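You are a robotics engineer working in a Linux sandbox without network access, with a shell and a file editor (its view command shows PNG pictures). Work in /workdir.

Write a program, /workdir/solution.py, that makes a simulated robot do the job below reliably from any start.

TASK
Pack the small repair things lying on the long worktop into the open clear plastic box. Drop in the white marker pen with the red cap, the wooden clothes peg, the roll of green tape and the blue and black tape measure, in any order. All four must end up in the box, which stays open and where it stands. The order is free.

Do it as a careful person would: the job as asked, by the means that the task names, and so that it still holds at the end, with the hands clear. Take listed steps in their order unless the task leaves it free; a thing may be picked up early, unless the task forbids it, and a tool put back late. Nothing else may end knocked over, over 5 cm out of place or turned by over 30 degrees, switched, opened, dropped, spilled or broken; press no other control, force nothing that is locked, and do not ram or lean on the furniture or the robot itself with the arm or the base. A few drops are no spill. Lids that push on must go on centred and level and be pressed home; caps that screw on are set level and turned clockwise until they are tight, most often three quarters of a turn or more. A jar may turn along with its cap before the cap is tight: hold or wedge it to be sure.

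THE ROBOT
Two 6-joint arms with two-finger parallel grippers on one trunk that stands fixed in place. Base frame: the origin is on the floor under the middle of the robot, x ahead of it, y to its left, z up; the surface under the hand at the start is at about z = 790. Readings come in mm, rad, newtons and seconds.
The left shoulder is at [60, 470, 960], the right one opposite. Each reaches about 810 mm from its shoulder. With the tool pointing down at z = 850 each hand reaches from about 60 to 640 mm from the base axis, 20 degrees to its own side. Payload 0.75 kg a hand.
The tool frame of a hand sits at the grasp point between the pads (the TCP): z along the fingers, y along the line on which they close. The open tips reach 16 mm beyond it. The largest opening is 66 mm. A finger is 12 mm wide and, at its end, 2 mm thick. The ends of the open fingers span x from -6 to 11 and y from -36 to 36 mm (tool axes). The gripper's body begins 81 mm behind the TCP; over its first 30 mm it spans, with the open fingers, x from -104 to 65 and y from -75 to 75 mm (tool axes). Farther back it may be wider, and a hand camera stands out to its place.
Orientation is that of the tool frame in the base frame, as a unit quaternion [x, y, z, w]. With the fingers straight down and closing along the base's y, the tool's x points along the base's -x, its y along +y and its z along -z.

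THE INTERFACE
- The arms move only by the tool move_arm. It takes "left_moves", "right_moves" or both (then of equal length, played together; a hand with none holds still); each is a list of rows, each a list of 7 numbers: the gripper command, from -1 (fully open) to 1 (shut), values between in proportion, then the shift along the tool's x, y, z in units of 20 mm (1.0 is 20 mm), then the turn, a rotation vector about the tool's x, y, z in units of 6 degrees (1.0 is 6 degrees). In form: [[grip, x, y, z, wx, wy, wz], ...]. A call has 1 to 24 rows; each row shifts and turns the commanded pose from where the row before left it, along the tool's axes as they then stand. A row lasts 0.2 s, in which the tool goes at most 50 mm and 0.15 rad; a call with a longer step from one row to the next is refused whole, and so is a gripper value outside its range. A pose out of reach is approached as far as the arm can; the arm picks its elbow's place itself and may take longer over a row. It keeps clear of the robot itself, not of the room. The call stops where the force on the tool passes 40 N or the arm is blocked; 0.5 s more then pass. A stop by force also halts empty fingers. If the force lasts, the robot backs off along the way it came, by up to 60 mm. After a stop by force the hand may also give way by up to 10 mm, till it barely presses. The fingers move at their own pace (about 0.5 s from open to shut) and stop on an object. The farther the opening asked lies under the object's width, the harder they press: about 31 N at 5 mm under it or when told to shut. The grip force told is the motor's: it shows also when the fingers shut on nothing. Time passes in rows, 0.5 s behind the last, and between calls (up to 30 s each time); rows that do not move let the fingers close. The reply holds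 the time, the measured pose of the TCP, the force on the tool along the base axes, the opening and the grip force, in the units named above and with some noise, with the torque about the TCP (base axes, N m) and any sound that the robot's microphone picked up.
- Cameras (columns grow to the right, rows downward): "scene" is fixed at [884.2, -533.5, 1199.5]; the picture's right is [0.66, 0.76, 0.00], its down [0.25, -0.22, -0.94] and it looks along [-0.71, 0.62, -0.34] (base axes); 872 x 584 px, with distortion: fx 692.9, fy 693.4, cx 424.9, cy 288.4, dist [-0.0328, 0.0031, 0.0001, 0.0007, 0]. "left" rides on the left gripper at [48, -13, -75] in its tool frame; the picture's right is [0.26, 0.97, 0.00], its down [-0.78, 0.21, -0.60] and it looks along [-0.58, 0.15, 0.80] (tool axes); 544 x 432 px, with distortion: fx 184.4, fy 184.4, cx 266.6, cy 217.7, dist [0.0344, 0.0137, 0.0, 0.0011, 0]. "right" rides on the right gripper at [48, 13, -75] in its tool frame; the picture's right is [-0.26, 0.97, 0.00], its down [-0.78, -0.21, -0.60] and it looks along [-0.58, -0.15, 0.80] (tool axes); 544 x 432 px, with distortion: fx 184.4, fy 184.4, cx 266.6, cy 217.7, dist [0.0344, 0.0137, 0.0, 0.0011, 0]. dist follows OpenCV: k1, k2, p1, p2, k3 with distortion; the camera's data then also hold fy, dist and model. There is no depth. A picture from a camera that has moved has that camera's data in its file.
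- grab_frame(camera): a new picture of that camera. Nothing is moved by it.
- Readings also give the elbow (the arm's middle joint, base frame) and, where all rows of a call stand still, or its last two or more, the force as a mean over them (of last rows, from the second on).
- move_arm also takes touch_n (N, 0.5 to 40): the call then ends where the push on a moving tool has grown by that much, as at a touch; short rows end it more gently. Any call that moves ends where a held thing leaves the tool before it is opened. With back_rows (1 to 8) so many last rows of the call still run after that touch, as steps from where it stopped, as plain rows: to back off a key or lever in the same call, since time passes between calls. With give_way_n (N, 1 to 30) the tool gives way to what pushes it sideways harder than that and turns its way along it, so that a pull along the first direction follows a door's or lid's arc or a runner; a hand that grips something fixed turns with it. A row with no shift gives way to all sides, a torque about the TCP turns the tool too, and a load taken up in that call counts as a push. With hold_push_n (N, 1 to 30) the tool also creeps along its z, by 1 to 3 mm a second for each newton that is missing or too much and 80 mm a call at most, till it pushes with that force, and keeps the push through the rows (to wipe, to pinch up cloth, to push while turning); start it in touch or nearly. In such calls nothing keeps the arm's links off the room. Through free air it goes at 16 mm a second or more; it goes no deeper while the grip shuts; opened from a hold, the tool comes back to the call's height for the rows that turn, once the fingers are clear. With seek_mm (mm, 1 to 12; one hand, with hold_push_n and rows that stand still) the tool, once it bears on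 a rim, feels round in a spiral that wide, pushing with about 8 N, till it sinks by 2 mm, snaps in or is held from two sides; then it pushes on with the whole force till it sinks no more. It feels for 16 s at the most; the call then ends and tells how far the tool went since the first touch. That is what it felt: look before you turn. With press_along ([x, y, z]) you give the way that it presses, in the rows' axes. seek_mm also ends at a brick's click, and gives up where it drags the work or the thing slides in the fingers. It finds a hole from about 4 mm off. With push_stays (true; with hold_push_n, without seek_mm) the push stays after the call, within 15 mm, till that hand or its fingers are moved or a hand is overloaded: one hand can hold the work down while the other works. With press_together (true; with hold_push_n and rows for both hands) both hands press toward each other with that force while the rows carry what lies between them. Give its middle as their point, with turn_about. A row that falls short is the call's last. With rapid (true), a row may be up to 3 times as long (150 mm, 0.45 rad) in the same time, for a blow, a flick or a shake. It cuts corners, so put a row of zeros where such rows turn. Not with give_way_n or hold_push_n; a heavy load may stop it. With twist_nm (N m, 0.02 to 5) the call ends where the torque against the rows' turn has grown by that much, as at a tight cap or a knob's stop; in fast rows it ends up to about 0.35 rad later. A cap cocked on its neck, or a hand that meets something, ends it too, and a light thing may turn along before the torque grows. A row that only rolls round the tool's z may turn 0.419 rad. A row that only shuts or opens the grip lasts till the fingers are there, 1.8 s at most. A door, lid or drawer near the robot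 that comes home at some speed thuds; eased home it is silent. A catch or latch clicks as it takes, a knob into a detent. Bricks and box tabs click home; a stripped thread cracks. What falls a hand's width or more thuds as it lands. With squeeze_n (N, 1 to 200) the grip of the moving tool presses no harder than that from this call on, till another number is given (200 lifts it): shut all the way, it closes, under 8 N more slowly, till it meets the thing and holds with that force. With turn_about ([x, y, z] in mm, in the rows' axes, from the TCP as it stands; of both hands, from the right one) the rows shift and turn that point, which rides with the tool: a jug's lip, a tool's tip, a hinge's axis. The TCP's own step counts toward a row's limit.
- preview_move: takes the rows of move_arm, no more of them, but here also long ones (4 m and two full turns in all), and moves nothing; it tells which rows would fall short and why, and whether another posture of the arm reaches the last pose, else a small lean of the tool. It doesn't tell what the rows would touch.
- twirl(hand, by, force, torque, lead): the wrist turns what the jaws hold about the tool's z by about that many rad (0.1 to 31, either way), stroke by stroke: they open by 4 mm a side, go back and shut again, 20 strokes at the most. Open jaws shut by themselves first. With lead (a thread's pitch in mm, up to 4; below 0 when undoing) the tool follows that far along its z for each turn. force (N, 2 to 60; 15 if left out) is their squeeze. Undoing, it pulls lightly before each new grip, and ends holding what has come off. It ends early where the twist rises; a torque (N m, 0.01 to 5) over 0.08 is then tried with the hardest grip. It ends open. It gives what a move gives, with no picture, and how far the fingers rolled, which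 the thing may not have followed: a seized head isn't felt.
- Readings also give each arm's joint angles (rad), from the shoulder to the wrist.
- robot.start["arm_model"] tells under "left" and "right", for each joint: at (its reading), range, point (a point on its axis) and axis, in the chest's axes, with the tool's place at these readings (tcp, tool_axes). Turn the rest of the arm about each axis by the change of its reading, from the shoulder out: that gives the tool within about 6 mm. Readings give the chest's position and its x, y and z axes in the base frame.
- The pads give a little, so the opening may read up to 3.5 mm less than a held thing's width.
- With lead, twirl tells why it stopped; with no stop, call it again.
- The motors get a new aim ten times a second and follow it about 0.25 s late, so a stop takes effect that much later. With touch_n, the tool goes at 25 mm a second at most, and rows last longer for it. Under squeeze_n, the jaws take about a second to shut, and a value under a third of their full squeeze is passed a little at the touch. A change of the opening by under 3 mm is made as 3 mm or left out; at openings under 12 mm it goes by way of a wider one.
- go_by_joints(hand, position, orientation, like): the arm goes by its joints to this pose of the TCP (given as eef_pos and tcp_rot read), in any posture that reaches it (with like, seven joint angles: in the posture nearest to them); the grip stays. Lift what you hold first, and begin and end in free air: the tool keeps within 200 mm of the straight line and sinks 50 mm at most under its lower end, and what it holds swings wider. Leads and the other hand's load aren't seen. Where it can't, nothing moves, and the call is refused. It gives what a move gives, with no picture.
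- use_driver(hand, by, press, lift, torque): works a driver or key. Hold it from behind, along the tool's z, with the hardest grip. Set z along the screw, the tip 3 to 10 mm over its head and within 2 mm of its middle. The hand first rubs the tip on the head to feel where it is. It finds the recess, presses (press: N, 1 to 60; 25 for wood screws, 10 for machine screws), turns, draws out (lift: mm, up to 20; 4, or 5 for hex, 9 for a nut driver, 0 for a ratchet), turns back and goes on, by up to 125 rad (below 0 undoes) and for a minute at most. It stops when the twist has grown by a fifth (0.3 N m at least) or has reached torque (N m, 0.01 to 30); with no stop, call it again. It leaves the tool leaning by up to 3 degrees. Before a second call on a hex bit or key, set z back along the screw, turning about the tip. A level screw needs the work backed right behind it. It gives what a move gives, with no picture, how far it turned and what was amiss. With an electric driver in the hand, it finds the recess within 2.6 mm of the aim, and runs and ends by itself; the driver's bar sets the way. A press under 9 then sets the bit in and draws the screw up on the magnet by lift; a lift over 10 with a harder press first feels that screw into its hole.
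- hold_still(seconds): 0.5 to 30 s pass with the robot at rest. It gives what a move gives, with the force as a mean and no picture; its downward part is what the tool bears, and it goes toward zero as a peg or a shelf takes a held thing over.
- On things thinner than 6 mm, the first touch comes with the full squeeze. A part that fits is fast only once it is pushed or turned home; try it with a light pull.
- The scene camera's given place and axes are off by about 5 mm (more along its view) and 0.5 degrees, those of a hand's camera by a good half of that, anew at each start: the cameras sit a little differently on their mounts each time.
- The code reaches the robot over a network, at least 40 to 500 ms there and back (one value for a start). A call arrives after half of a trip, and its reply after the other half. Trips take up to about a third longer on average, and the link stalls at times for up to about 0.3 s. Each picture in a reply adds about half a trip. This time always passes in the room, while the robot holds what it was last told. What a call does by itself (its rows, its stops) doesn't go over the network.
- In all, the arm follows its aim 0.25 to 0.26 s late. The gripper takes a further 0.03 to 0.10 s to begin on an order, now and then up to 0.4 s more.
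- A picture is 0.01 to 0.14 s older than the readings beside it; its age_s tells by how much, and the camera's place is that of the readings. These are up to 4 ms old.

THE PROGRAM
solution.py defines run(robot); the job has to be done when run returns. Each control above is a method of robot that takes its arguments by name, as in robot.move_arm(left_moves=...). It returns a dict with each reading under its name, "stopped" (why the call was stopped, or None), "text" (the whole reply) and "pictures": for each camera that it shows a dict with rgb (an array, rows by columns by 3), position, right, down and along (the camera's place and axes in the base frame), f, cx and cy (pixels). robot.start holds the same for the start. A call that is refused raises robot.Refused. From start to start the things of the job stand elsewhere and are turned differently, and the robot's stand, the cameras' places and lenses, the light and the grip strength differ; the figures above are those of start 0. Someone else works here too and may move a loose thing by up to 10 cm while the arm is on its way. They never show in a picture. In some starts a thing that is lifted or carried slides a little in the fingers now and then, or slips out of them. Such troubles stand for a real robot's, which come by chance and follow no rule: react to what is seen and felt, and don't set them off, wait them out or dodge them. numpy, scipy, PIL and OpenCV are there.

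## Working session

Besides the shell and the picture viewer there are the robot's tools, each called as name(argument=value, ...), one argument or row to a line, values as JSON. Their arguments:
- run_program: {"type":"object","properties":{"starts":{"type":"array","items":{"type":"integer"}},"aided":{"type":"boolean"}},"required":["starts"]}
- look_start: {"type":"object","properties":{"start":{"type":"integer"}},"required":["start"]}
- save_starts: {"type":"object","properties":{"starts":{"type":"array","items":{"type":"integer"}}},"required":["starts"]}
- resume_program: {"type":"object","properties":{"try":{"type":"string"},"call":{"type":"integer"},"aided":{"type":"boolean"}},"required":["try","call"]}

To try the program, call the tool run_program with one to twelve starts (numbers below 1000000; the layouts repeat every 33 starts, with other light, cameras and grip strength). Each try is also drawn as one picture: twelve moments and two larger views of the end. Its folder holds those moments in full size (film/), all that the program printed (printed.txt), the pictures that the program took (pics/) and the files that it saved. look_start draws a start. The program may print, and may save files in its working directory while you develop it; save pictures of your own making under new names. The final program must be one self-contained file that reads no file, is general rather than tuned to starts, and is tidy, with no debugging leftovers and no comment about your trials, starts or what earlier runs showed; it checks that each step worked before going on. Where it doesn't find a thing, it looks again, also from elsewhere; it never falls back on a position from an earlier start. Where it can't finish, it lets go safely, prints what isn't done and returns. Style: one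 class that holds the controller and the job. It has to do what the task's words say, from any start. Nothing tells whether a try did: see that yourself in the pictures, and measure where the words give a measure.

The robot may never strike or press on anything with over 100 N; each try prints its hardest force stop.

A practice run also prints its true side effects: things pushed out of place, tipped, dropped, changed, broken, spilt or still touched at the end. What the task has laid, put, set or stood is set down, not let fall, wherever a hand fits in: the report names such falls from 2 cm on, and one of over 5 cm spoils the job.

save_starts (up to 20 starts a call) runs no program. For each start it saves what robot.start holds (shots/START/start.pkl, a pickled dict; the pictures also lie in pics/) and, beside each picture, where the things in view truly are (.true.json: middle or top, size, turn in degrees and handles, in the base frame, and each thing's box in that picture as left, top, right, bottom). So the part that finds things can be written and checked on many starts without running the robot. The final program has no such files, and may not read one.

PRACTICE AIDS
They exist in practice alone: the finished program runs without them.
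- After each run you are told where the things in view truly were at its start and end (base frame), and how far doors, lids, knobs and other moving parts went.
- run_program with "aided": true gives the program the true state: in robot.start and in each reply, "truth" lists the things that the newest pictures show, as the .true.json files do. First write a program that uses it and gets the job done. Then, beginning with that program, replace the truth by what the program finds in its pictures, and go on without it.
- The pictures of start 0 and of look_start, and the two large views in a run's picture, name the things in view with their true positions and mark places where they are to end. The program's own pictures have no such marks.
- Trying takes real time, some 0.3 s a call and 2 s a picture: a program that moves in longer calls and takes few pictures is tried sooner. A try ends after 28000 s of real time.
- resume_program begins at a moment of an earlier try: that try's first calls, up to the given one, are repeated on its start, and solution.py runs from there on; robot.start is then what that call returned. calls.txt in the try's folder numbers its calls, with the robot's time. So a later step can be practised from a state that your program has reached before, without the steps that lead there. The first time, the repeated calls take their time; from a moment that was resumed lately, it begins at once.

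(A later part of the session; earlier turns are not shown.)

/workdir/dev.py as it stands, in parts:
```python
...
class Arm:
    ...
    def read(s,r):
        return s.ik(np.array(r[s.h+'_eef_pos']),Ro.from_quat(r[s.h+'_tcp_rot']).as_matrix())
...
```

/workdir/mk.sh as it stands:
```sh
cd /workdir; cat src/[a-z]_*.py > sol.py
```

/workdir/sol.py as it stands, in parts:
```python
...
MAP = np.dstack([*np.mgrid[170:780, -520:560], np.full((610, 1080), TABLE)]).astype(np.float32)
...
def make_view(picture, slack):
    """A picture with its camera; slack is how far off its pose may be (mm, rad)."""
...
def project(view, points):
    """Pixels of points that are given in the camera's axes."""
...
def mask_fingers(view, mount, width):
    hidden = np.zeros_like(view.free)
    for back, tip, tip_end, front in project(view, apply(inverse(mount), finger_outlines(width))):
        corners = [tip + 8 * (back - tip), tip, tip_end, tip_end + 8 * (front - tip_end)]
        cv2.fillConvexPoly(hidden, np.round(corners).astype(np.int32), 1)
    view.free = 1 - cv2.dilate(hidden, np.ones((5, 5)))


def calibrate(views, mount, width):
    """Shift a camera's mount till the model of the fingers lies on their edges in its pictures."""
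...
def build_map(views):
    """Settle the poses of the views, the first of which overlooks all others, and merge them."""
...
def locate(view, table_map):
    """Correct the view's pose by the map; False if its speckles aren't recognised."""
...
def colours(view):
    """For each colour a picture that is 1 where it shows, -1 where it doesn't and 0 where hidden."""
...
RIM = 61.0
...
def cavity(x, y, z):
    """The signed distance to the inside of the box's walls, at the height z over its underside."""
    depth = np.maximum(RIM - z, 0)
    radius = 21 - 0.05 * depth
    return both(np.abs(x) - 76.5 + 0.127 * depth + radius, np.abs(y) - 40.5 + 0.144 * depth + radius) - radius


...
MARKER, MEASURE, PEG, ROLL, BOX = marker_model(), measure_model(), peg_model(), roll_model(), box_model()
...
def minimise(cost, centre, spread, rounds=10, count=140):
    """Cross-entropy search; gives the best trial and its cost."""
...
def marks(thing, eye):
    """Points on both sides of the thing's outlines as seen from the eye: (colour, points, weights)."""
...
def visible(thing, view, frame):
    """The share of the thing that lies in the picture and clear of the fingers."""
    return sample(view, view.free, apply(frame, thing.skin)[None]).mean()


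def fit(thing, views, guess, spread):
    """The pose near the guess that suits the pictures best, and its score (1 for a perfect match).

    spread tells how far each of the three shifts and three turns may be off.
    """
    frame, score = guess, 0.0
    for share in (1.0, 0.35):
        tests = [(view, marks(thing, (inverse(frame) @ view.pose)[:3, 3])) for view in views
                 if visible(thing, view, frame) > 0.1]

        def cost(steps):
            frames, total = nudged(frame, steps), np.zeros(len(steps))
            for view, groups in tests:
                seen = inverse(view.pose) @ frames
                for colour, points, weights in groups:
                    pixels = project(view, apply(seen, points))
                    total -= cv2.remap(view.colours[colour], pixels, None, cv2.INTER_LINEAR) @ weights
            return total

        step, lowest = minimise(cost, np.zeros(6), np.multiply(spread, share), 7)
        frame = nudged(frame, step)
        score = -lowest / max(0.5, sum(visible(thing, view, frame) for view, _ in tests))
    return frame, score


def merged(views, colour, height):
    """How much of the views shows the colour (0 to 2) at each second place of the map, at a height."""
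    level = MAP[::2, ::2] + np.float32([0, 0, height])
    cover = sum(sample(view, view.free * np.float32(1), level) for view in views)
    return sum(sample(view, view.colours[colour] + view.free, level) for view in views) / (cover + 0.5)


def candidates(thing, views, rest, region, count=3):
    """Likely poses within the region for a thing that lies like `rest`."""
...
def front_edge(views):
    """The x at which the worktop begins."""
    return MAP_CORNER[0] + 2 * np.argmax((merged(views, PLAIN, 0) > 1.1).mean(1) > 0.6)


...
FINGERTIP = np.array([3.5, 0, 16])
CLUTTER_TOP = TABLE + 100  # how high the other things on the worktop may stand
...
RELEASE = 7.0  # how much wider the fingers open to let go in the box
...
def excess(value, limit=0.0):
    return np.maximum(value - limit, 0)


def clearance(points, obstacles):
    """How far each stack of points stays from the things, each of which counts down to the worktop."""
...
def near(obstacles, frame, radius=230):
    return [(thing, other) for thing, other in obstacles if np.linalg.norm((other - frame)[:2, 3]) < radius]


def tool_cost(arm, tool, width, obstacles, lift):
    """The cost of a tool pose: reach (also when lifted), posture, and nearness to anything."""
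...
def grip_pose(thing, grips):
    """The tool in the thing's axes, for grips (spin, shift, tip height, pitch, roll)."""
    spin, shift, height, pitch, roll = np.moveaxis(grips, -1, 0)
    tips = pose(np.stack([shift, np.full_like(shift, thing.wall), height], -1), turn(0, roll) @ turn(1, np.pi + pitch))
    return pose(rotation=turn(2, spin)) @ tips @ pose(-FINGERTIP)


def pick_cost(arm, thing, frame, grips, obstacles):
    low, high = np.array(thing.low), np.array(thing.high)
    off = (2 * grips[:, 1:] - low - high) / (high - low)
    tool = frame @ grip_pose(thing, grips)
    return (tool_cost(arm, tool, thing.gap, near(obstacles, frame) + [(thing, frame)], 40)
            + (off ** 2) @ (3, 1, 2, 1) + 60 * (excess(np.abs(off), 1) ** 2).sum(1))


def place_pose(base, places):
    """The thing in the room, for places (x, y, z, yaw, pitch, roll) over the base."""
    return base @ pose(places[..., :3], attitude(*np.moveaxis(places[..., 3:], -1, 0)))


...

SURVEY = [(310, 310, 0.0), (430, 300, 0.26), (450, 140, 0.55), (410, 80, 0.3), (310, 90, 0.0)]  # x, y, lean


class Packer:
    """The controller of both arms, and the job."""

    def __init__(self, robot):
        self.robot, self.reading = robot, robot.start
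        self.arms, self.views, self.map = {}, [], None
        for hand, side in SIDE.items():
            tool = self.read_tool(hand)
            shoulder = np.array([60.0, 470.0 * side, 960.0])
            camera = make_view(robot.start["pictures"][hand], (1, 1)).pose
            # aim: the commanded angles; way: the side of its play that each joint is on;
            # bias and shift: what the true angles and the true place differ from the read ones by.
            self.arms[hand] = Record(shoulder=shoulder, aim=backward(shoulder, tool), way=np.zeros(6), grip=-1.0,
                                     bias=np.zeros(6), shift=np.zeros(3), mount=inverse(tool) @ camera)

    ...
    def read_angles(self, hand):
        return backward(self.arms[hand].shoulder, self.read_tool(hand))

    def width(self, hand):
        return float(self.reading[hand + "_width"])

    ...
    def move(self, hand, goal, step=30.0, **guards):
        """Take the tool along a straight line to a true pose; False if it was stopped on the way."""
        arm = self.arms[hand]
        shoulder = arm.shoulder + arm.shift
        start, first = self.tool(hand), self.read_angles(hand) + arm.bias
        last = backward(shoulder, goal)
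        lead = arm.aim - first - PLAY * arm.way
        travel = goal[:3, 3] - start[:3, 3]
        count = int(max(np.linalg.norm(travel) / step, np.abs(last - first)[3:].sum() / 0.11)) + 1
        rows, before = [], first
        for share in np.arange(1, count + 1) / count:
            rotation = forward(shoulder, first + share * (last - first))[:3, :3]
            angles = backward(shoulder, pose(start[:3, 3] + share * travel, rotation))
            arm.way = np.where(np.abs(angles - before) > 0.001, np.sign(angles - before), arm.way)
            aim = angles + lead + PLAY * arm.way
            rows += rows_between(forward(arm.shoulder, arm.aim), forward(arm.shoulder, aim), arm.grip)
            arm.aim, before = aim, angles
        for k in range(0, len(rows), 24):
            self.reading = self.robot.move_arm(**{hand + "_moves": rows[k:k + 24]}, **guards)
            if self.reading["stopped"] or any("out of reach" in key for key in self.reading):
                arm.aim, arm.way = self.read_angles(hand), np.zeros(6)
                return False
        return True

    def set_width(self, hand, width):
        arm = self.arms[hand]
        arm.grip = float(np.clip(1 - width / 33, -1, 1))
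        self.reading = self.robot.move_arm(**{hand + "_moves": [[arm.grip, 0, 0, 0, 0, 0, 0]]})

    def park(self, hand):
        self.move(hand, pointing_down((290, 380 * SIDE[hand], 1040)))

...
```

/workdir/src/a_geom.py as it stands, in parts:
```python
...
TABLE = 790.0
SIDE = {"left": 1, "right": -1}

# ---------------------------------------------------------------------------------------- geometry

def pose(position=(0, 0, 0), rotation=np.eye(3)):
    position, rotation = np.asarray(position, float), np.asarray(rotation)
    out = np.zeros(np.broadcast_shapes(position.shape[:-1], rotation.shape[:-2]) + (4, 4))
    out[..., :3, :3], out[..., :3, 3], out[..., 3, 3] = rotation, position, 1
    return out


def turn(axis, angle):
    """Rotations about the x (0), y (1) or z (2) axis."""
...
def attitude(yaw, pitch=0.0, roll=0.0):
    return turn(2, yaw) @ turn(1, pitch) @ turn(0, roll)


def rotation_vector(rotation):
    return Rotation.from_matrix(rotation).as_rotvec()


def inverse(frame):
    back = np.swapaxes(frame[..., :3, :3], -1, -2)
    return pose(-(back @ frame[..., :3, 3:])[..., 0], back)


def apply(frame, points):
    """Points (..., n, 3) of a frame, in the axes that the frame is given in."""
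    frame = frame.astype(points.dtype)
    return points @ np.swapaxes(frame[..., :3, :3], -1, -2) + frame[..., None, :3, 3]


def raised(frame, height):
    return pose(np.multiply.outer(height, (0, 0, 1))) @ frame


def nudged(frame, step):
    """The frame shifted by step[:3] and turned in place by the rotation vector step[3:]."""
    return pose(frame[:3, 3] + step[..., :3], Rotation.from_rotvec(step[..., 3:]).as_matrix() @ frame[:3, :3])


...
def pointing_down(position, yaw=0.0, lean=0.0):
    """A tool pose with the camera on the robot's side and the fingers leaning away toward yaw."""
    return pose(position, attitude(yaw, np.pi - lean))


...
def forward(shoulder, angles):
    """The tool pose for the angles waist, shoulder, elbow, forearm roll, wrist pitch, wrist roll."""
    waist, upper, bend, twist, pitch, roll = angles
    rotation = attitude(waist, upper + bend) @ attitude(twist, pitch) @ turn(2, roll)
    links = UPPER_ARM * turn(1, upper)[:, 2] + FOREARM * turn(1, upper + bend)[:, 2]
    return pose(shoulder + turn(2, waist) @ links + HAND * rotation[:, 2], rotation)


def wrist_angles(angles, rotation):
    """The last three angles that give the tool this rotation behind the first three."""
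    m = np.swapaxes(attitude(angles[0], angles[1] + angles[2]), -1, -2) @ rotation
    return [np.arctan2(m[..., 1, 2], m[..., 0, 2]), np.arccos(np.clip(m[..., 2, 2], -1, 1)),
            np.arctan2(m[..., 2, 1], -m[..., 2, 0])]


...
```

```bash
cd /workdir; python - <<'E'
s=open('src/c_see.py').read()
a=s.index('def fit(thing'); b=s.index('def merged(')
s=s[:a]+'''def fit(thing, views, guess, spread, axes=np.eye(3)):
    """The pose near the guess that suits the pictures best, and its score (1 for a perfect match).

    spread tells how far the guess may be off: three shifts along and three turns about the axes.
    """
    frame, score = guess, 0.0
    for scale in (np.array(spread, float), 0.35 * np.array(spread)):
        tests = [(view, marks(thing, (inverse(frame) @ view.pose)[:3, 3])) for view in views
                 if visible(thing, view, frame) > 0.1]
        to_room = np.kron(np.eye(2), axes) * scale

        def cost(steps):
            frames, total = nudged(frame, steps @ to_room.T), 0.001 * (steps ** 2).sum(1)
            for view, groups in tests:
                seen = inverse(view.pose) @ frames
                for colour, points, weights in groups:
                    pixels = project(view, apply(seen, points))
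                    total -= cv2.remap(view.colours[colour], pixels, None, cv2.INTER_LINEAR) @ weights
            return total

        step, lowest = minimise(cost, np.zeros(6), np.ones(6), 7)
        frame = nudged(frame, to_room @ step)
        score = -lowest / max(0.5, sum(visible(thing, view, frame) for view, _ in tests))
    return frame, score


def hide(view, thing, frame):
    """Leave what a thing covers out of all further fits to this view."""
    outline = cv2.convexHull(project(view, apply(inverse(view.pose) @ frame, thing.skin)).astype(np.int32))
    view.free &= 1 - cv2.dilate(cv2.fillConvexPoly(np.zeros_like(view.free), outline, 1), np.ones((9, 9)))
    view.colours *= view.free


'''+s[b:]
s+='''def best_fit(results):
    return max(results, key=lambda result: result[1])


def find_resting(thing, views, region, count=3):
    """Where in the region the thing rests on the worktop, and the score of that."""
    turns = (0, 1, 2) if thing is MEASURE else (0,)
    return best_fit(fit(thing, views, guess @ pose(rotation=turn(2, angle)), (5, 5, 0, 0, 0, 0.2))
                    for guess in candidates(thing, views, pose((0, 0, TABLE + thing.rest)), region, count)
                    for angle in turns)


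def find_raised(thing, views, region):
    """Where in the region the thing lies at any height and slant, as in or on the box."""
    guesses = [guess for height in (4, 22, 40, 60)
               for guess in candidates(thing, views, pose((0, 0, TABLE + thing.rest + height)), region, 1)]
    return best_fit(fit(thing, views, guess, (6, 6, 7, 0.25, 0.25, 0.2)) for guess in guesses)


def around(frame, radius):
    """The places of the map (each second one) that lie near a pose."""
    return np.linalg.norm(MAP[::2, ::2, :2] - frame[:2, 3], axis=-1) < radius


'''
open('src/c_see.py','w').write(s)

s=open('src/d_plan.py').read()
s=s[:s.index('def place_pose')]+'''def place_pose(base, places, grip):
    """The thing in the room, for places (x, y, z, the tool's yaw, pitch, roll) over the base."""
    unspin = turn(2, np.arctan2(grip[..., 0, 1], grip[..., 1, 1]))
    return base @ pose(places[..., :3], attitude(*np.moveaxis(places[..., 3:], -1, 0)) @ unspin)


def box_cost(arm, thing, grip, box, places, obstacles):
    """The cost of letting go in the box: low, clear of everything, and leaving room for the rest."""
    frames = place_pose(box, places, grip)
    x, y, z, _, pitch, roll = places.T
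    skin, obstacles = apply(frames, thing.skin), near(obstacles, box)
    cost = tool_cost(arm, frames @ grip, thing.width + RELEASE, obstacles, excess(TABLE + RIM + 6, skin[..., 2].min(1)))
    cost += z - thing.rest + 1.5 * excess(3.5, clearance(skin, obstacles)) ** 2
    cost += 5 * excess(cavity(*np.moveaxis(apply(inverse(box), skin)[..., :2], -1, 0), RIM).max(1), -3) ** 2
    if thing is MARKER:
        return cost + excess(15, np.abs(y)) + 40 * pitch ** 2
    if thing is MEASURE:
        return cost + 0.6 * excess(33, np.abs(x)) + 200 * (pitch ** 2 + roll ** 2)
    return cost + 20 * (pitch ** 2 + roll ** 2)


def table_cost(arm, other, thing, grip, places, obstacles, front):
    """The cost of setting the thing down on the worktop where the other arm can take it."""
    frames = place_pose(np.eye(4), places, grip)
    skin = apply(frames, thing.skin)
    cost = tool_cost(arm, frames @ grip, thing.gap, obstacles, 40) + 0.05 * excess(40, clearance(skin, obstacles)) ** 2
    cost += 0.2 * excess(front + 25, skin[..., 0].min(1)) ** 2 + 0.2 * excess(skin[..., 0].max(1), front + 230) ** 2
    cost += 0.2 * excess(np.linalg.norm(places[:, :2] - other.shoulder[:2], axis=1), 520)
    cost += 8 * (skin[..., 2].min(1) - TABLE - 1.5) ** 2 + 2000 * places[:, 4] ** 2
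    return cost + places[:, 5] ** 2 * (20 if thing is MARKER else 2000)


def best_of(cost, starts, spread):
    """Search briefly from each start, then thoroughly from the most promising."""
    for rounds, count, share in ((5, 70, 1.0), (18, 140, 0.6)):
        found = sorted((minimise(cost, start, np.multiply(spread, share), rounds, count) for start in starts),
                       key=lambda result: result[1])
        starts = [trial for trial, _ in found[:3]]
    return found[0]


PLACE_SPREAD = (8, 6, 8, 0.08, 0.08, 0.15)


def box_starts(thing):
    spots = [(x, y) for x in ((0,) if thing is MARKER else (-30, 30)) for y in ((0,) if thing is ROLL else (-10, 10))]
    yaws = np.arange(6) * np.pi / 3 if thing is ROLL else (0, np.pi)
    return [(x, y, thing.rest + (40 if thing is PEG else 22), yaw, 0, 0) for x, y in spots for yaw in yaws]


def plan_grip(arm, thing, frame, obstacles, box=None):
    """The arm's best grip on the thing and its cost; with a box, that of putting it in as well."""
    middle = np.add(thing.low, thing.high) / 2
    grips = [(spin, *middle) for spin in (np.arange(4) * np.pi / 2 if thing is ROLL else (0, np.pi))]
    spread = (0.4 * (thing is ROLL), *(thing.high - middle) / 1.5)

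    def taking(trials):
        return pick_cost(arm, thing, frame, trials[:, :5], obstacles)

    def packing(trials):
        return taking(trials) + box_cost(arm, thing, grip_pose(thing, trials[:, :5]), box, trials[:, 5:], obstacles)

    if box is None:
        trial, cost = best_of(taking, grips, spread)
    else:
        trial, cost = best_of(packing, [grip + place for grip in grips for place in box_starts(thing)],
                              spread + PLACE_SPREAD)
    return grip_pose(thing, trial[:5]), cost


'''
open('src/d_plan.py','w').write(s)

s=open('src/e_ctrl.py').read()
s=s.replace("self.arms, self.views, self.map = {}, [], None","""self.arms, self.map, self.front, self.worktop = {}, None, None, None
        self.poses = {}  # by name: where the box and the things were last seen
        self.held = None""")
s=s.replace("""                arm.aim, arm.way = self.read_angles(hand), np.zeros(6)
""","""                arm.aim = self.read_angles(hand) + arm.aim - (last - arm.bias)
""")
s=s.replace("""SURVEY = [""","""THINGS = (MARKER, MEASURE, ROLL, PEG)  # packed in this order, they lie lowest
SURVEY = [""").replace("# x, y, lean\n","""# x, y, lean
RELAY_COST = 20.0  # of passing a thing to the other hand by way of the worktop
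WORST_COST = 150.0  # no plan that costs more is carried out
""")
s=s[:s.index("    def park(self")]+'''    def lifted(self, tool, bottom=CLUTTER_TOP):
        """The tool pose, raised till neither the fingers nor what they hold are under this height."""
        points = FINGERTIP[None]
        if self.held:
            points = np.vstack([points, apply(inverse(self.held.grip), self.held.thing.skin)])
        return raised(tool, excess(bottom, apply(tool, points)[:, 2].min()))

    def rise(self, hand):
        tool = self.tool(hand)
        if (self.lifted(tool) - tool)[2, 3] > 8:
            self.move(hand, self.lifted(tool), 20)

    def park(self, hand):
        rest = pointing_down((290, 380 * SIDE[hand], 1040))
        if np.linalg.norm((rest - self.tool(hand))[:3, 3]) > 50:
            self.rise(hand)
            self.move(hand, rest)

    def travel(self, hand, goal):
        """Take the tool over everything on the worktop to above the goal."""
        self.park(OTHER[hand])
        self.rise(hand)
        return self.move(hand, self.lifted(goal), 22 if self.held else 30)

    # ---- looking

    def picture(self, camera, slack):
        return make_view(self.robot.grab_frame(camera=camera)["pictures"][camera], slack)

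    def learn_offsets(self, hand, view, angles):
        """Explain a located view by offsets of the wrist's joints and a shift of the whole arm."""
        arm = self.arms[hand]
        tool = view.pose @ inverse(arm.mount)
        arm.bias[3:] = (wrist_angles(angles, tool[:3, :3]) - angles[3:] + np.pi) % (2 * np.pi) - np.pi
        arm.shift = (tool - forward(arm.shoulder, angles + arm.bias))[:3, 3]

    def look(self, hand):
        """Take a picture, and learn from it where the hand truly is if the map allows."""
        arm = self.arms[hand]
        view = self.picture(hand, (6, 0.04))
        view.pose = view.guess = self.tool(hand) @ arm.mount
        mask_fingers(view, arm.mount, self.width(hand))
        if locate(view, self.map):
            self.learn_offsets(hand, view, self.read_angles(hand))
        view.colours = colours(view)
        return view

    def viewpoints(self, hand):
        """Lead the hand through the poses from which it overlooks its half of the worktop."""
        for x, y, lean in SURVEY:
            self.travel(hand, pointing_down((x, SIDE[hand] * y, 1010), 0, lean))
            yield

    def survey(self):
        """Picture the worktop with both hands, calibrate their cameras and build the map."""
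        for hand in SIDE:
            self.park(hand)
        scene, views, latest = self.picture("scene", (6, 0.009)), [], {}
        for hand, arm in self.arms.items():
            taken = [(self.picture(hand, (5, 0.07)), self.tool(hand)) for _ in self.viewpoints(hand)]
            arm.mount = calibrate([view for view, _ in taken], arm.mount, self.width(hand))
            for view, tool in taken:
                view.pose = view.guess = tool @ arm.mount
                mask_fingers(view, arm.mount, self.width(hand))
                views.append(view)
            latest[hand] = views[-1], self.read_angles(hand)
        self.map = build_map([scene] + views)
        for hand in SIDE:
            self.learn_offsets(hand, *latest[hand])
        for view in views:
            view.colours = colours(view)
        self.front = front_edge(views)
        reached = [around(pose(arm.shoulder), 780) for arm in self.arms.values()]
        self.worktop = (MAP[::2, ::2, 0] > self.front) & np.any(reached, 0)
        return views

    def look_closely(self, hand, frame):
        """Three views from above of what lies at this pose."""
        x, y = frame[:2, 3] - self.arms[hand].shoulder[:2]
        facing = pointing_down((*frame[:2, 3], TABLE + 25), np.arctan2(y, x), np.clip((np.hypot(x, y) - 520) / 330, 0.05, 0.6))
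        views = []
        for offset in ((-45, 50, -140), (-5, 0, -150), (-45, -50, -140)):
            self.travel(hand, facing @ pose(offset))
            views.append(self.look(hand))
        return views

    def nearer_hand(self, frame):
        return "left" if frame[1, 3] > 0 else "right"

    def tour(self):
        """Fresh views of the whole worktop."""
        return [self.look(hand) for hand in SIDE for _ in self.viewpoints(hand)]

    # ---- keeping track

    def note(self, thing, frame):
        """Keep a new pose; what lies in the box goes along with it."""
        if thing is BOX and BOX.name in self.poses:
            old = self.poses[BOX.name]
            if frame[:3, 0] @ old[:3, 0] < 0:
                frame = frame @ pose(rotation=turn(2, np.pi))
            for content in filter(self.packed, THINGS):
                self.poses[content.name] = frame @ inverse(old) @ self.poses[content.name]
        if thing is MARKER or thing is PEG:
            x, y, z = frame[:3, 0]
            frame = pose(frame[:3, 3], attitude(np.arctan2(y, x), -np.arcsin(z)))
        self.poses[thing.name] = frame

    def packed(self, thing):
        if thing.name not in self.poses or BOX.name not in self.poses:
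            return False
        frame = inverse(self.poses[BOX.name]) @ self.poses[thing.name]
        x, y, _ = apply(frame, thing.skin).T
        return frame[2, 3] < RIM - 3 and cavity(x, y, RIM).max() < 12

    def obstacles(self, thing):
        return [(other, self.poses[other.name]) for other in (BOX, *THINGS)
                if other is not thing and other.name in self.poses]

    def take_stock(self, views):
        """Find the box and the things in views of the whole worktop; look closer where in doubt."""
        for thing in (BOX, *THINGS):
            frame, score = find_resting(thing, views, self.worktop)
            if score < thing.sure and not self.packed(thing):
                frame, score = self.search(thing, frame)
            if score >= thing.sure and not (self.packed(thing) and self.over_box(frame)):
                self.note(thing, frame)
            elif not self.packed(thing):
                self.poses.pop(thing.name, None)

    def over_box(self, frame):
        return BOX.name in self.poses and cavity(*(inverse(self.poses[BOX.name]) @ frame)[:2, 3], RIM) < 0

    def search(self, thing, likeliest):
        """Look closely into the box and at the likeliest place for a thing that wasn't seen well."""
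        for place in ([] if thing is BOX or BOX.name not in self.poses else [self.poses[BOX.name]]) + [likeliest]:
            views = self.look_closely(self.nearer_hand(place), place)
            found = find_resting(thing, views, self.worktop & around(place, 200))
            if thing is not BOX:
                found = best_fit([found, find_raised(thing, views, around(place, 110))])
            if found[1] >= thing.sure:
                break
        return found

    def follow(self, thing, views):
        """Find a thing again near its last pose; how far it has moved, or None if it isn't seen."""
        old = self.poses[thing.name]
        frame, score = fit(thing, views, old, (4, 4, 0, 0, 0, 0.08 * (thing is not ROLL)))
        if thing is BOX or score < thing.sure + 0.1:
            elsewhere, rival = find_resting(thing, views, self.worktop & around(old, 140), 2)
            if rival > score + 0.04:
                frame, score = elsewhere, rival
        if score < thing.sure:
            return None
        self.note(thing, frame)
        shape = thing.skin[:1] * 0 if thing is ROLL else thing.skin
        return np.linalg.norm(apply(self.poses[thing.name] - old, shape), axis=1).max()

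    # ---- handling

    def choose(self, thing):
        """The hand and the grip for a thing, and whether it goes to the other hand first."""
        frame, box, obstacles = self.poses[thing.name], self.poses[BOX.name], self.obstacles(thing)
        options = []
        for hand, arm in self.arms.items():
            if np.linalg.norm(frame[:2, 3] - arm.shoulder[:2]) < 760:
                options.append((*plan_grip(arm, thing, frame, obstacles, box), hand, False))
        grip, cost, hand, _ = min(options, key=lambda option: option[1])
        if cost > RELAY_COST + 10 and self.relays.count(thing.name) < 2:
            other = self.arms[OTHER[hand]]
            handy = pose((*other.shoulder[:2] + (320, 380 * SIDE[hand]), TABLE + thing.rest))
            inside = [(content, at) for content, at in obstacles if content is BOX or self.packed(content)]
            onward = plan_grip(other, thing, handy, inside, box)[1]
            taking = plan_grip(self.arms[hand], thing, frame, obstacles)
            options.append((taking[0], RELAY_COST + onward + excess(taking[1], 10), hand, True))
        return min(options, key=lambda option: option[1])

    def pick(self, hand, thing, grip):
        """Take the thing, checking on the way down that it still lies there; False if it has moved."""
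        self.set_width(hand, thing.gap)
        self.travel(hand, self.poses[thing.name] @ grip)
        for height in (24, 0, 0):
            view = self.look(hand)
            moved = self.follow(thing, [view])
            if moved is None:
                raise Lost(f"the {thing.name} is no longer where it was")
            if moved > 12:
                return False
            self.move(hand, raised(self.poses[thing.name] @ grip, height), 15)
        self.set_width(hand, 0)
        if abs(self.width(hand) - thing.width) > 7:
            self.let_go(hand, thing.gap)
            raise Lost(f"the fingers missed the {thing.name}")
        self.held = Record(hand=hand, thing=thing, grip=grip, width=self.width(hand))
        del self.poses[thing.name]
        self.rise(hand)
        self.check_hold()
        return True

    def check_hold(self):
        """Feel and see that the thing is still held, and measure how it lies in the fingers."""
        hand, thing = self.held.hand, self.held.thing
        view = self.look(hand)
        if self.width(hand) < min(self.held.width - 5, 7):
            self.held = None
            raise Lost(f"the {thing.name} slipped out of the fingers")
        tool = self.tool(hand)
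        spread = (4, 1, 3, 0.06, 0.06, 0) if thing is ROLL else (4, 0, 3, 0, 0.06, 0)
        frame, score = fit(thing, [view], tool @ inverse(self.held.grip), spread, tool[:3, :3])
        if score > thing.sure - 0.1:
            self.held.grip = inverse(frame) @ tool
        hide(view, thing, frame)
        return view

    def let_go(self, hand, width):
        self.set_width(hand, width)
        self.held = None
        self.move(hand, self.tool(hand) @ pose((0, 0, -25)), 10)
        self.rise(hand)

    def lower(self, base, place):
        """Let the held thing down to its place, correcting the aim by a last look; True if it got there."""
        hand = self.held.hand
        for height in (18, 0):
            goal = place_pose(base, place, self.held.grip) @ self.held.grip
            self.move(hand, raised(goal, height), 12)
            if height:
                self.check_hold()
        return (self.tool(hand) - goal)[2, 3] < 15

    def set_down(self):
        """Set the held thing down on a free part of the worktop that both arms reach."""
        hand, thing = self.held.hand, self.held.thing
        starts = [(x, y, TABLE + thing.rest + 1.5, yaw, 0, 0) for x in self.front + np.array([70, 140])
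                  for y in (-150, -75, 0, 75, 150) for yaw in np.arange(4) * np.pi / 2]

        def cost(places):
            return table_cost(self.arms[hand], self.arms[OTHER[hand]], thing, self.held.grip, places,
                              self.obstacles(thing), self.front)

        place, _ = best_of(cost, starts, (20, 20, 1, 0.3, 0.02, 0.05))
        self.travel(hand, place_pose(np.eye(4), place, self.held.grip) @ self.held.grip)
        self.check_hold()
        place, _ = minimise(cost, place, (3, 3, 1, 0.03, 0.02, 0.03))
        self.lower(np.eye(4), place)
        self.note(thing, self.tool(hand) @ inverse(self.held.grip))
        self.let_go(hand, thing.gap)
        self.relays.append(thing.name)
        frame, score = find_resting(thing, self.look_closely(hand, self.poses[thing.name]),
                                    self.worktop & around(self.poses[thing.name], 140), 2)
        if score < thing.sure:
            raise Lost(f"the {thing.name} isn't where it was set down")
        self.note(thing, frame)

    def put_in(self):
        """Carry the held thing into the box and let it go there; False if this arm can't."""
        hand, thing = self.held.hand, self.held.thing

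        def cost(places):
            return box_cost(self.arms[hand], thing, self.held.grip, self.poses[BOX.name], places, self.obstacles(thing))

        def goal():
            return place_pose(self.poses[BOX.name], place, self.held.grip) @ self.held.grip

        for _ in range(4):
            place, lowest = best_of(cost, box_starts(thing), PLACE_SPREAD)
            if lowest > WORST_COST:
                return False
            self.travel(hand, goal())
            moved = self.follow(BOX, [self.check_hold()])
            if moved is None:
                return False
            if moved > 10:
                continue
            place, lowest = minimise(cost, place, np.multiply(PLACE_SPREAD, 0.3))
            self.move(hand, self.lifted(goal(), TABLE + RIM + 8), 15)
            self.check_hold()
            place, lowest = minimise(cost, place, np.multiply(PLACE_SPREAD, 0.3))
            if lowest < WORST_COST and self.lower(self.poses[BOX.name], place):
                self.note(thing, self.tool(hand) @ inverse(self.held.grip))
                self.let_go(hand, self.width(hand) + RELEASE + 1)
                return True
        return False

    def inspect_box(self, hand, newest):
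        """See how the things lie in the box, now that the newest was let go there."""
        views = self.look_closely(hand, self.poses[BOX.name])
        self.follow(BOX, views)
        for thing in filter(self.packed, THINGS):
            frame, score = fit(thing, views, self.poses[thing.name], (3, 5, 3, 0.1, 0.1, 0.1))
            if thing is not newest and score > thing.sure:
                self.note(thing, frame)
        frame, score = best_fit([fit(newest, views, self.poses[newest.name], (5, 7, 7, 0.2, 0.2, 0.15)),
                                 find_raised(newest, views, around(self.poses[BOX.name], 70))])
        if score < newest.sure - 0.1:
            del self.poses[newest.name]
            raise Lost(f"the {newest.name} isn't to be seen in the box")
        self.note(newest, frame)

    def pack(self, thing):
        """Take the thing one step toward the box: into it, or to where the other hand can get it."""
        grip, cost, hand, relay = self.choose(thing)
        if cost > WORST_COST:
            raise Lost(f"there is no safe way to get the {thing.name} into the box")
        if not self.pick(hand, thing, grip):
            return
        if relay or not self.put_in():
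            self.set_down()
        else:
            self.inspect_box(hand, thing)

    def work(self):
        self.take_stock(self.survey())
        setbacks, checked = [], False
        for _ in range(24):
            todo = [thing for thing in THINGS if not self.packed(thing) and setbacks.count(thing.name) < 4]
            if not todo and checked:
                break
            checked = not todo
            try:
                if checked:
                    self.take_stock(self.tour())
                elif BOX.name not in self.poses or todo[0].name not in self.poses:
                    raise Lost(f"the box or the {todo[0].name} wasn't found")
                else:
                    self.pack(todo[0])
            except Lost as reason:
                print(f"Looking again: {reason}.")
                setbacks.append(todo[0].name)
                self.open_hands()
                self.take_stock(self.tour())

    def open_hands(self):
        for hand in SIDE:
            self.rise(hand)
            self.set_width(hand, 66)

    def run(self):
        self.work()
        for hand in SIDE:
            self.park(hand)
        missing = [thing.name for thing in THINGS if not self.packed(thing)]
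        print("Not in the box: " + ", ".join(missing) + "." if missing else "All four things are in the box.")


def run(robot):
    Packer(robot).run()
'''
s=s.replace("class Packer:","Lost = LookupError\n\n\nclass Packer:").replace("        self.held = None\n        for hand, side","        self.held, self.relays = None, []\n        for hand, side")
s=s.replace("Lost = LookupError","class Lost(Exception):\n    pass")
open('src/e_ctrl.py','w').write(s)
s=open('src/a_geom.py').read().replace('SIDE = {"left": 1, "right": -1}\n','SIDE = {"left": 1, "right": -1}\nOTHER = {"left": "right", "right": "left"}\n'); open('src/a_geom.py','w').write(s)
E
sh mk.sh
cat > wrap.py <<'E'
import sys,pickle,time,builtins,traceback,functools
import sol
from sol import *
NAMES={'marker pen':'marker pen','tape measure':'tape measure','clothes peg':'clothes peg','roll of tape':'insulating tape','box':'food box'}
LOG=open('trace.txt','w'); VIEWS=[]; EV=[]
def P(*a): builtins.print(*a,file=LOG,flush=True)
def fmt(F):
    return '(%.1f %.1f %.1f y%.0f p%.0f r%.0f)'%(*F[:3,3],*Rotation.from_matrix(F[:3,:3]).as_euler('ZYX',degrees=True))
class Proxy:
    def __init__(s,r): s.r=r; s.start=r.start; s.Refused=r.Refused; s.truth={}; s.n=0; s.t=0
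    def __getattr__(s,k):
        def f(**kw):
            o=getattr(s.r,k)(**kw); s.n+=1; s.t=o.get('time_s',s.t)
            for t in o.get('truth') or []: s.truth[t['name']]=t
            if o.get('stopped'): P('   STOP',o['stopped'])
            for key in o:
                if 'reach' in key or 'sound' in key or 'heard' in key: P('   !!',key,o[key])
            return o
        return f
class Dbg(Packer):
    def tr(s,thing):
        t=s.robot.truth.get(NAMES[thing.name]); return '' if not t else 'truth %s y%s t%s'%(t['centre'],t['yaw'],t['tilt'])
    def move(s,h,goal,*a,**k):
        ok=super().move(h,goal,*a,**k); T=s.tool(h)
        if goal[2,3]<900: P('  [%d %.0fs] move'%(s.robot.n,s.robot.t),h[0],goal[:3,3].round(0),'err',(T-goal)[:3,3].round(1),'F',np.round(s.reading[h+'_ft_force']),'w',s.width(h))
        return ok
    def picture(s,c,sl):
        v=super().picture(c,sl); v.cam=c; v.call=s.robot.n; VIEWS.append(v); return v
    def look(s,h):
        a=s.tool(h); v=super().look(h); b=s.tool(h); v.free0=v.free.copy(); v.tool=b; v.held=s.held and (s.held.thing.name,s.held.grip)
        v.truth=dict(s.robot.truth); v.poses=dict(s.poses)
        if b[2,3]<930 or not hasattr(v,'ties'): P('  look #%d'%(len(VIEWS)-1),h[0],getattr(v,'ties','FAILED'),(b-a)[:3,3].round(1),'z %.1f'%b[2,3])
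        for o in VIEWS:
            for k in('texture','weight'): vars(o).pop(k,None)
        for o in VIEWS[:-24]: vars(o).pop('colours',None)
        return v
    def note(s,thing,F):
        super().note(thing,F); P('  note',thing.name,fmt(s.poses[thing.name]),'score %.2f'%LAST[0],'' if thing is BOX or not s.packed(thing) else 'IN '+fmt(inverse(s.poses['box'])@s.poses[thing.name]),s.tr(thing))
    def choose(s,thing):
        o=super().choose(thing); P('CHOOSE',thing.name,fmt(o[0]),'cost %.0f'%o[1],*o[2:]); return o
    def check_hold(s):
        g=s.held.grip; v=super().check_hold(); H=inverse(s.held.grip)
        P('  hold score %.2f'%LAST[0],'in tool',H[:3,3].round(1),'d',(H-inverse(g))[:3,3].round(1),np.degrees(rotation_vector(H[:3,:3]@g[:3,:3])).round(0),'room',fmt(s.tool(s.held.hand)@H),s.tr(s.held.thing)); return v
    def lower(s,base,place):
        P('  lower',place[:3].round(0),np.degrees(place[3:]).round(0),'cost %.0f'%COST[0]); return super().lower(base,place)
LAST=[0]; COST=[0]
def hook(name,f):
    g=getattr(sol,name)
    def h(*a,**k):
        r=g(*a,**k); f(a,r); return r
    setattr(sol,name,h)
hook('fit',lambda a,r:LAST.__setitem__(0,r[1])); hook('best_fit',lambda a,r:LAST.__setitem__(0,r[1])); hook('minimise',lambda a,r:COST.__setitem__(0,r[1]))
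for m in ('pick','put_in','set_down','inspect_box','take_stock','search','tour'):
    def mk(m):
        def f(s,*a,**k):
            P(m.upper(),'[%d %.0fs]'%(s.robot.n,s.robot.t)); return getattr(Packer,m)(s,*a,**k)
        return f
    setattr(Dbg,m,mk(m))
def pr(*a): builtins.print(*a); P('PRINT',*a)
sol.print=pr
def run(robot):
    d=Dbg(Proxy(robot)); t0=time.process_time()
    try: d.run()
    finally:
        P('cpu',time.process_time()-t0,'calls',d.robot.n)
        log=[('',{k:x for k,x in vars(v).items() if k not in('texture','weight','gray','colours')}) for v in VIEWS]
        pickle.dump(dict(log=log,poses=d.poses,map=d.map and vars(d.map),front=d.front),open('log.pkl','wb'))
E
cat > solution.py <<'E'
import sys; sys.path.insert(0,'/workdir')
from wrap import run
E
python -c "import sol"; df -h /workdir | tail -1
```

```text
/dev/vda        252G  2.2G   79G   3% /
```

run_program(
  starts=[0],
  aided=true,
)

```text
start 0: the program ran to its end; ended at 242 s after 162 calls; force stops 0; side effects: none; picture: runs/010_start0/film.png
truly, at the start (base frame, mm): marker pen middle [385.0, 296.0, 799.0], turned 156.0 degrees; food box middle [499.0, 17.0, 820.0], turned 5.0 degrees; clothes peg middle [473.0, 126.0, 795.0], turned 45.0 degrees; insulating tape middle [409.0, -220.0, 799.0], turned 147.0 degrees; tape measure middle [362.0, -58.0, 823.0], turned 29.0 degrees; teaspoon middle [575.0, -280.0, 797.0], turned -85.0 degrees; mug middle [670.0, -220.0, 837.0], turned -130.0 degrees; tumbler middle [650.0, 20.0, 836.0], turned -90.0 degrees; tumbler middle [700.0, -80.0, 836.0], turned -90.0 degrees; bottle brush middle [595.0, 350.0, 822.0], turned -86.0 degrees
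truly, at the end (base frame, mm): marker pen middle [481.0, 7.0, 802.0], turned -174.0 degrees; food box middle [479.0, 16.0, 820.0], turned 2.0 degrees; clothes peg middle [444.0, -5.0, 816.0], turned -12.0 degrees; insulating tape middle [520.0, 12.0, 836.0], turned -156.0 degrees; tape measure middle [459.0, 30.0, 827.0], turned -174.0 degrees; teaspoon middle [575.0, -280.0, 797.0], turned -85.0 degrees; bottle brush middle [595.0, 350.0, 822.0], turned -86.0 degrees; measuring jug middle [635.0, -495.0, 862.0], turned -90.0 degrees
truly, parts that move: top drawer slides from 0 (shut) to 400 (open) mm: 0 at the start, 0 to 0 on the way, 0 at the end; middle drawer slides from 0 (shut) to 400 (open) mm: 0 at the start, 0 to 0 on the way, 0 at the end
All four things are in the box.
```

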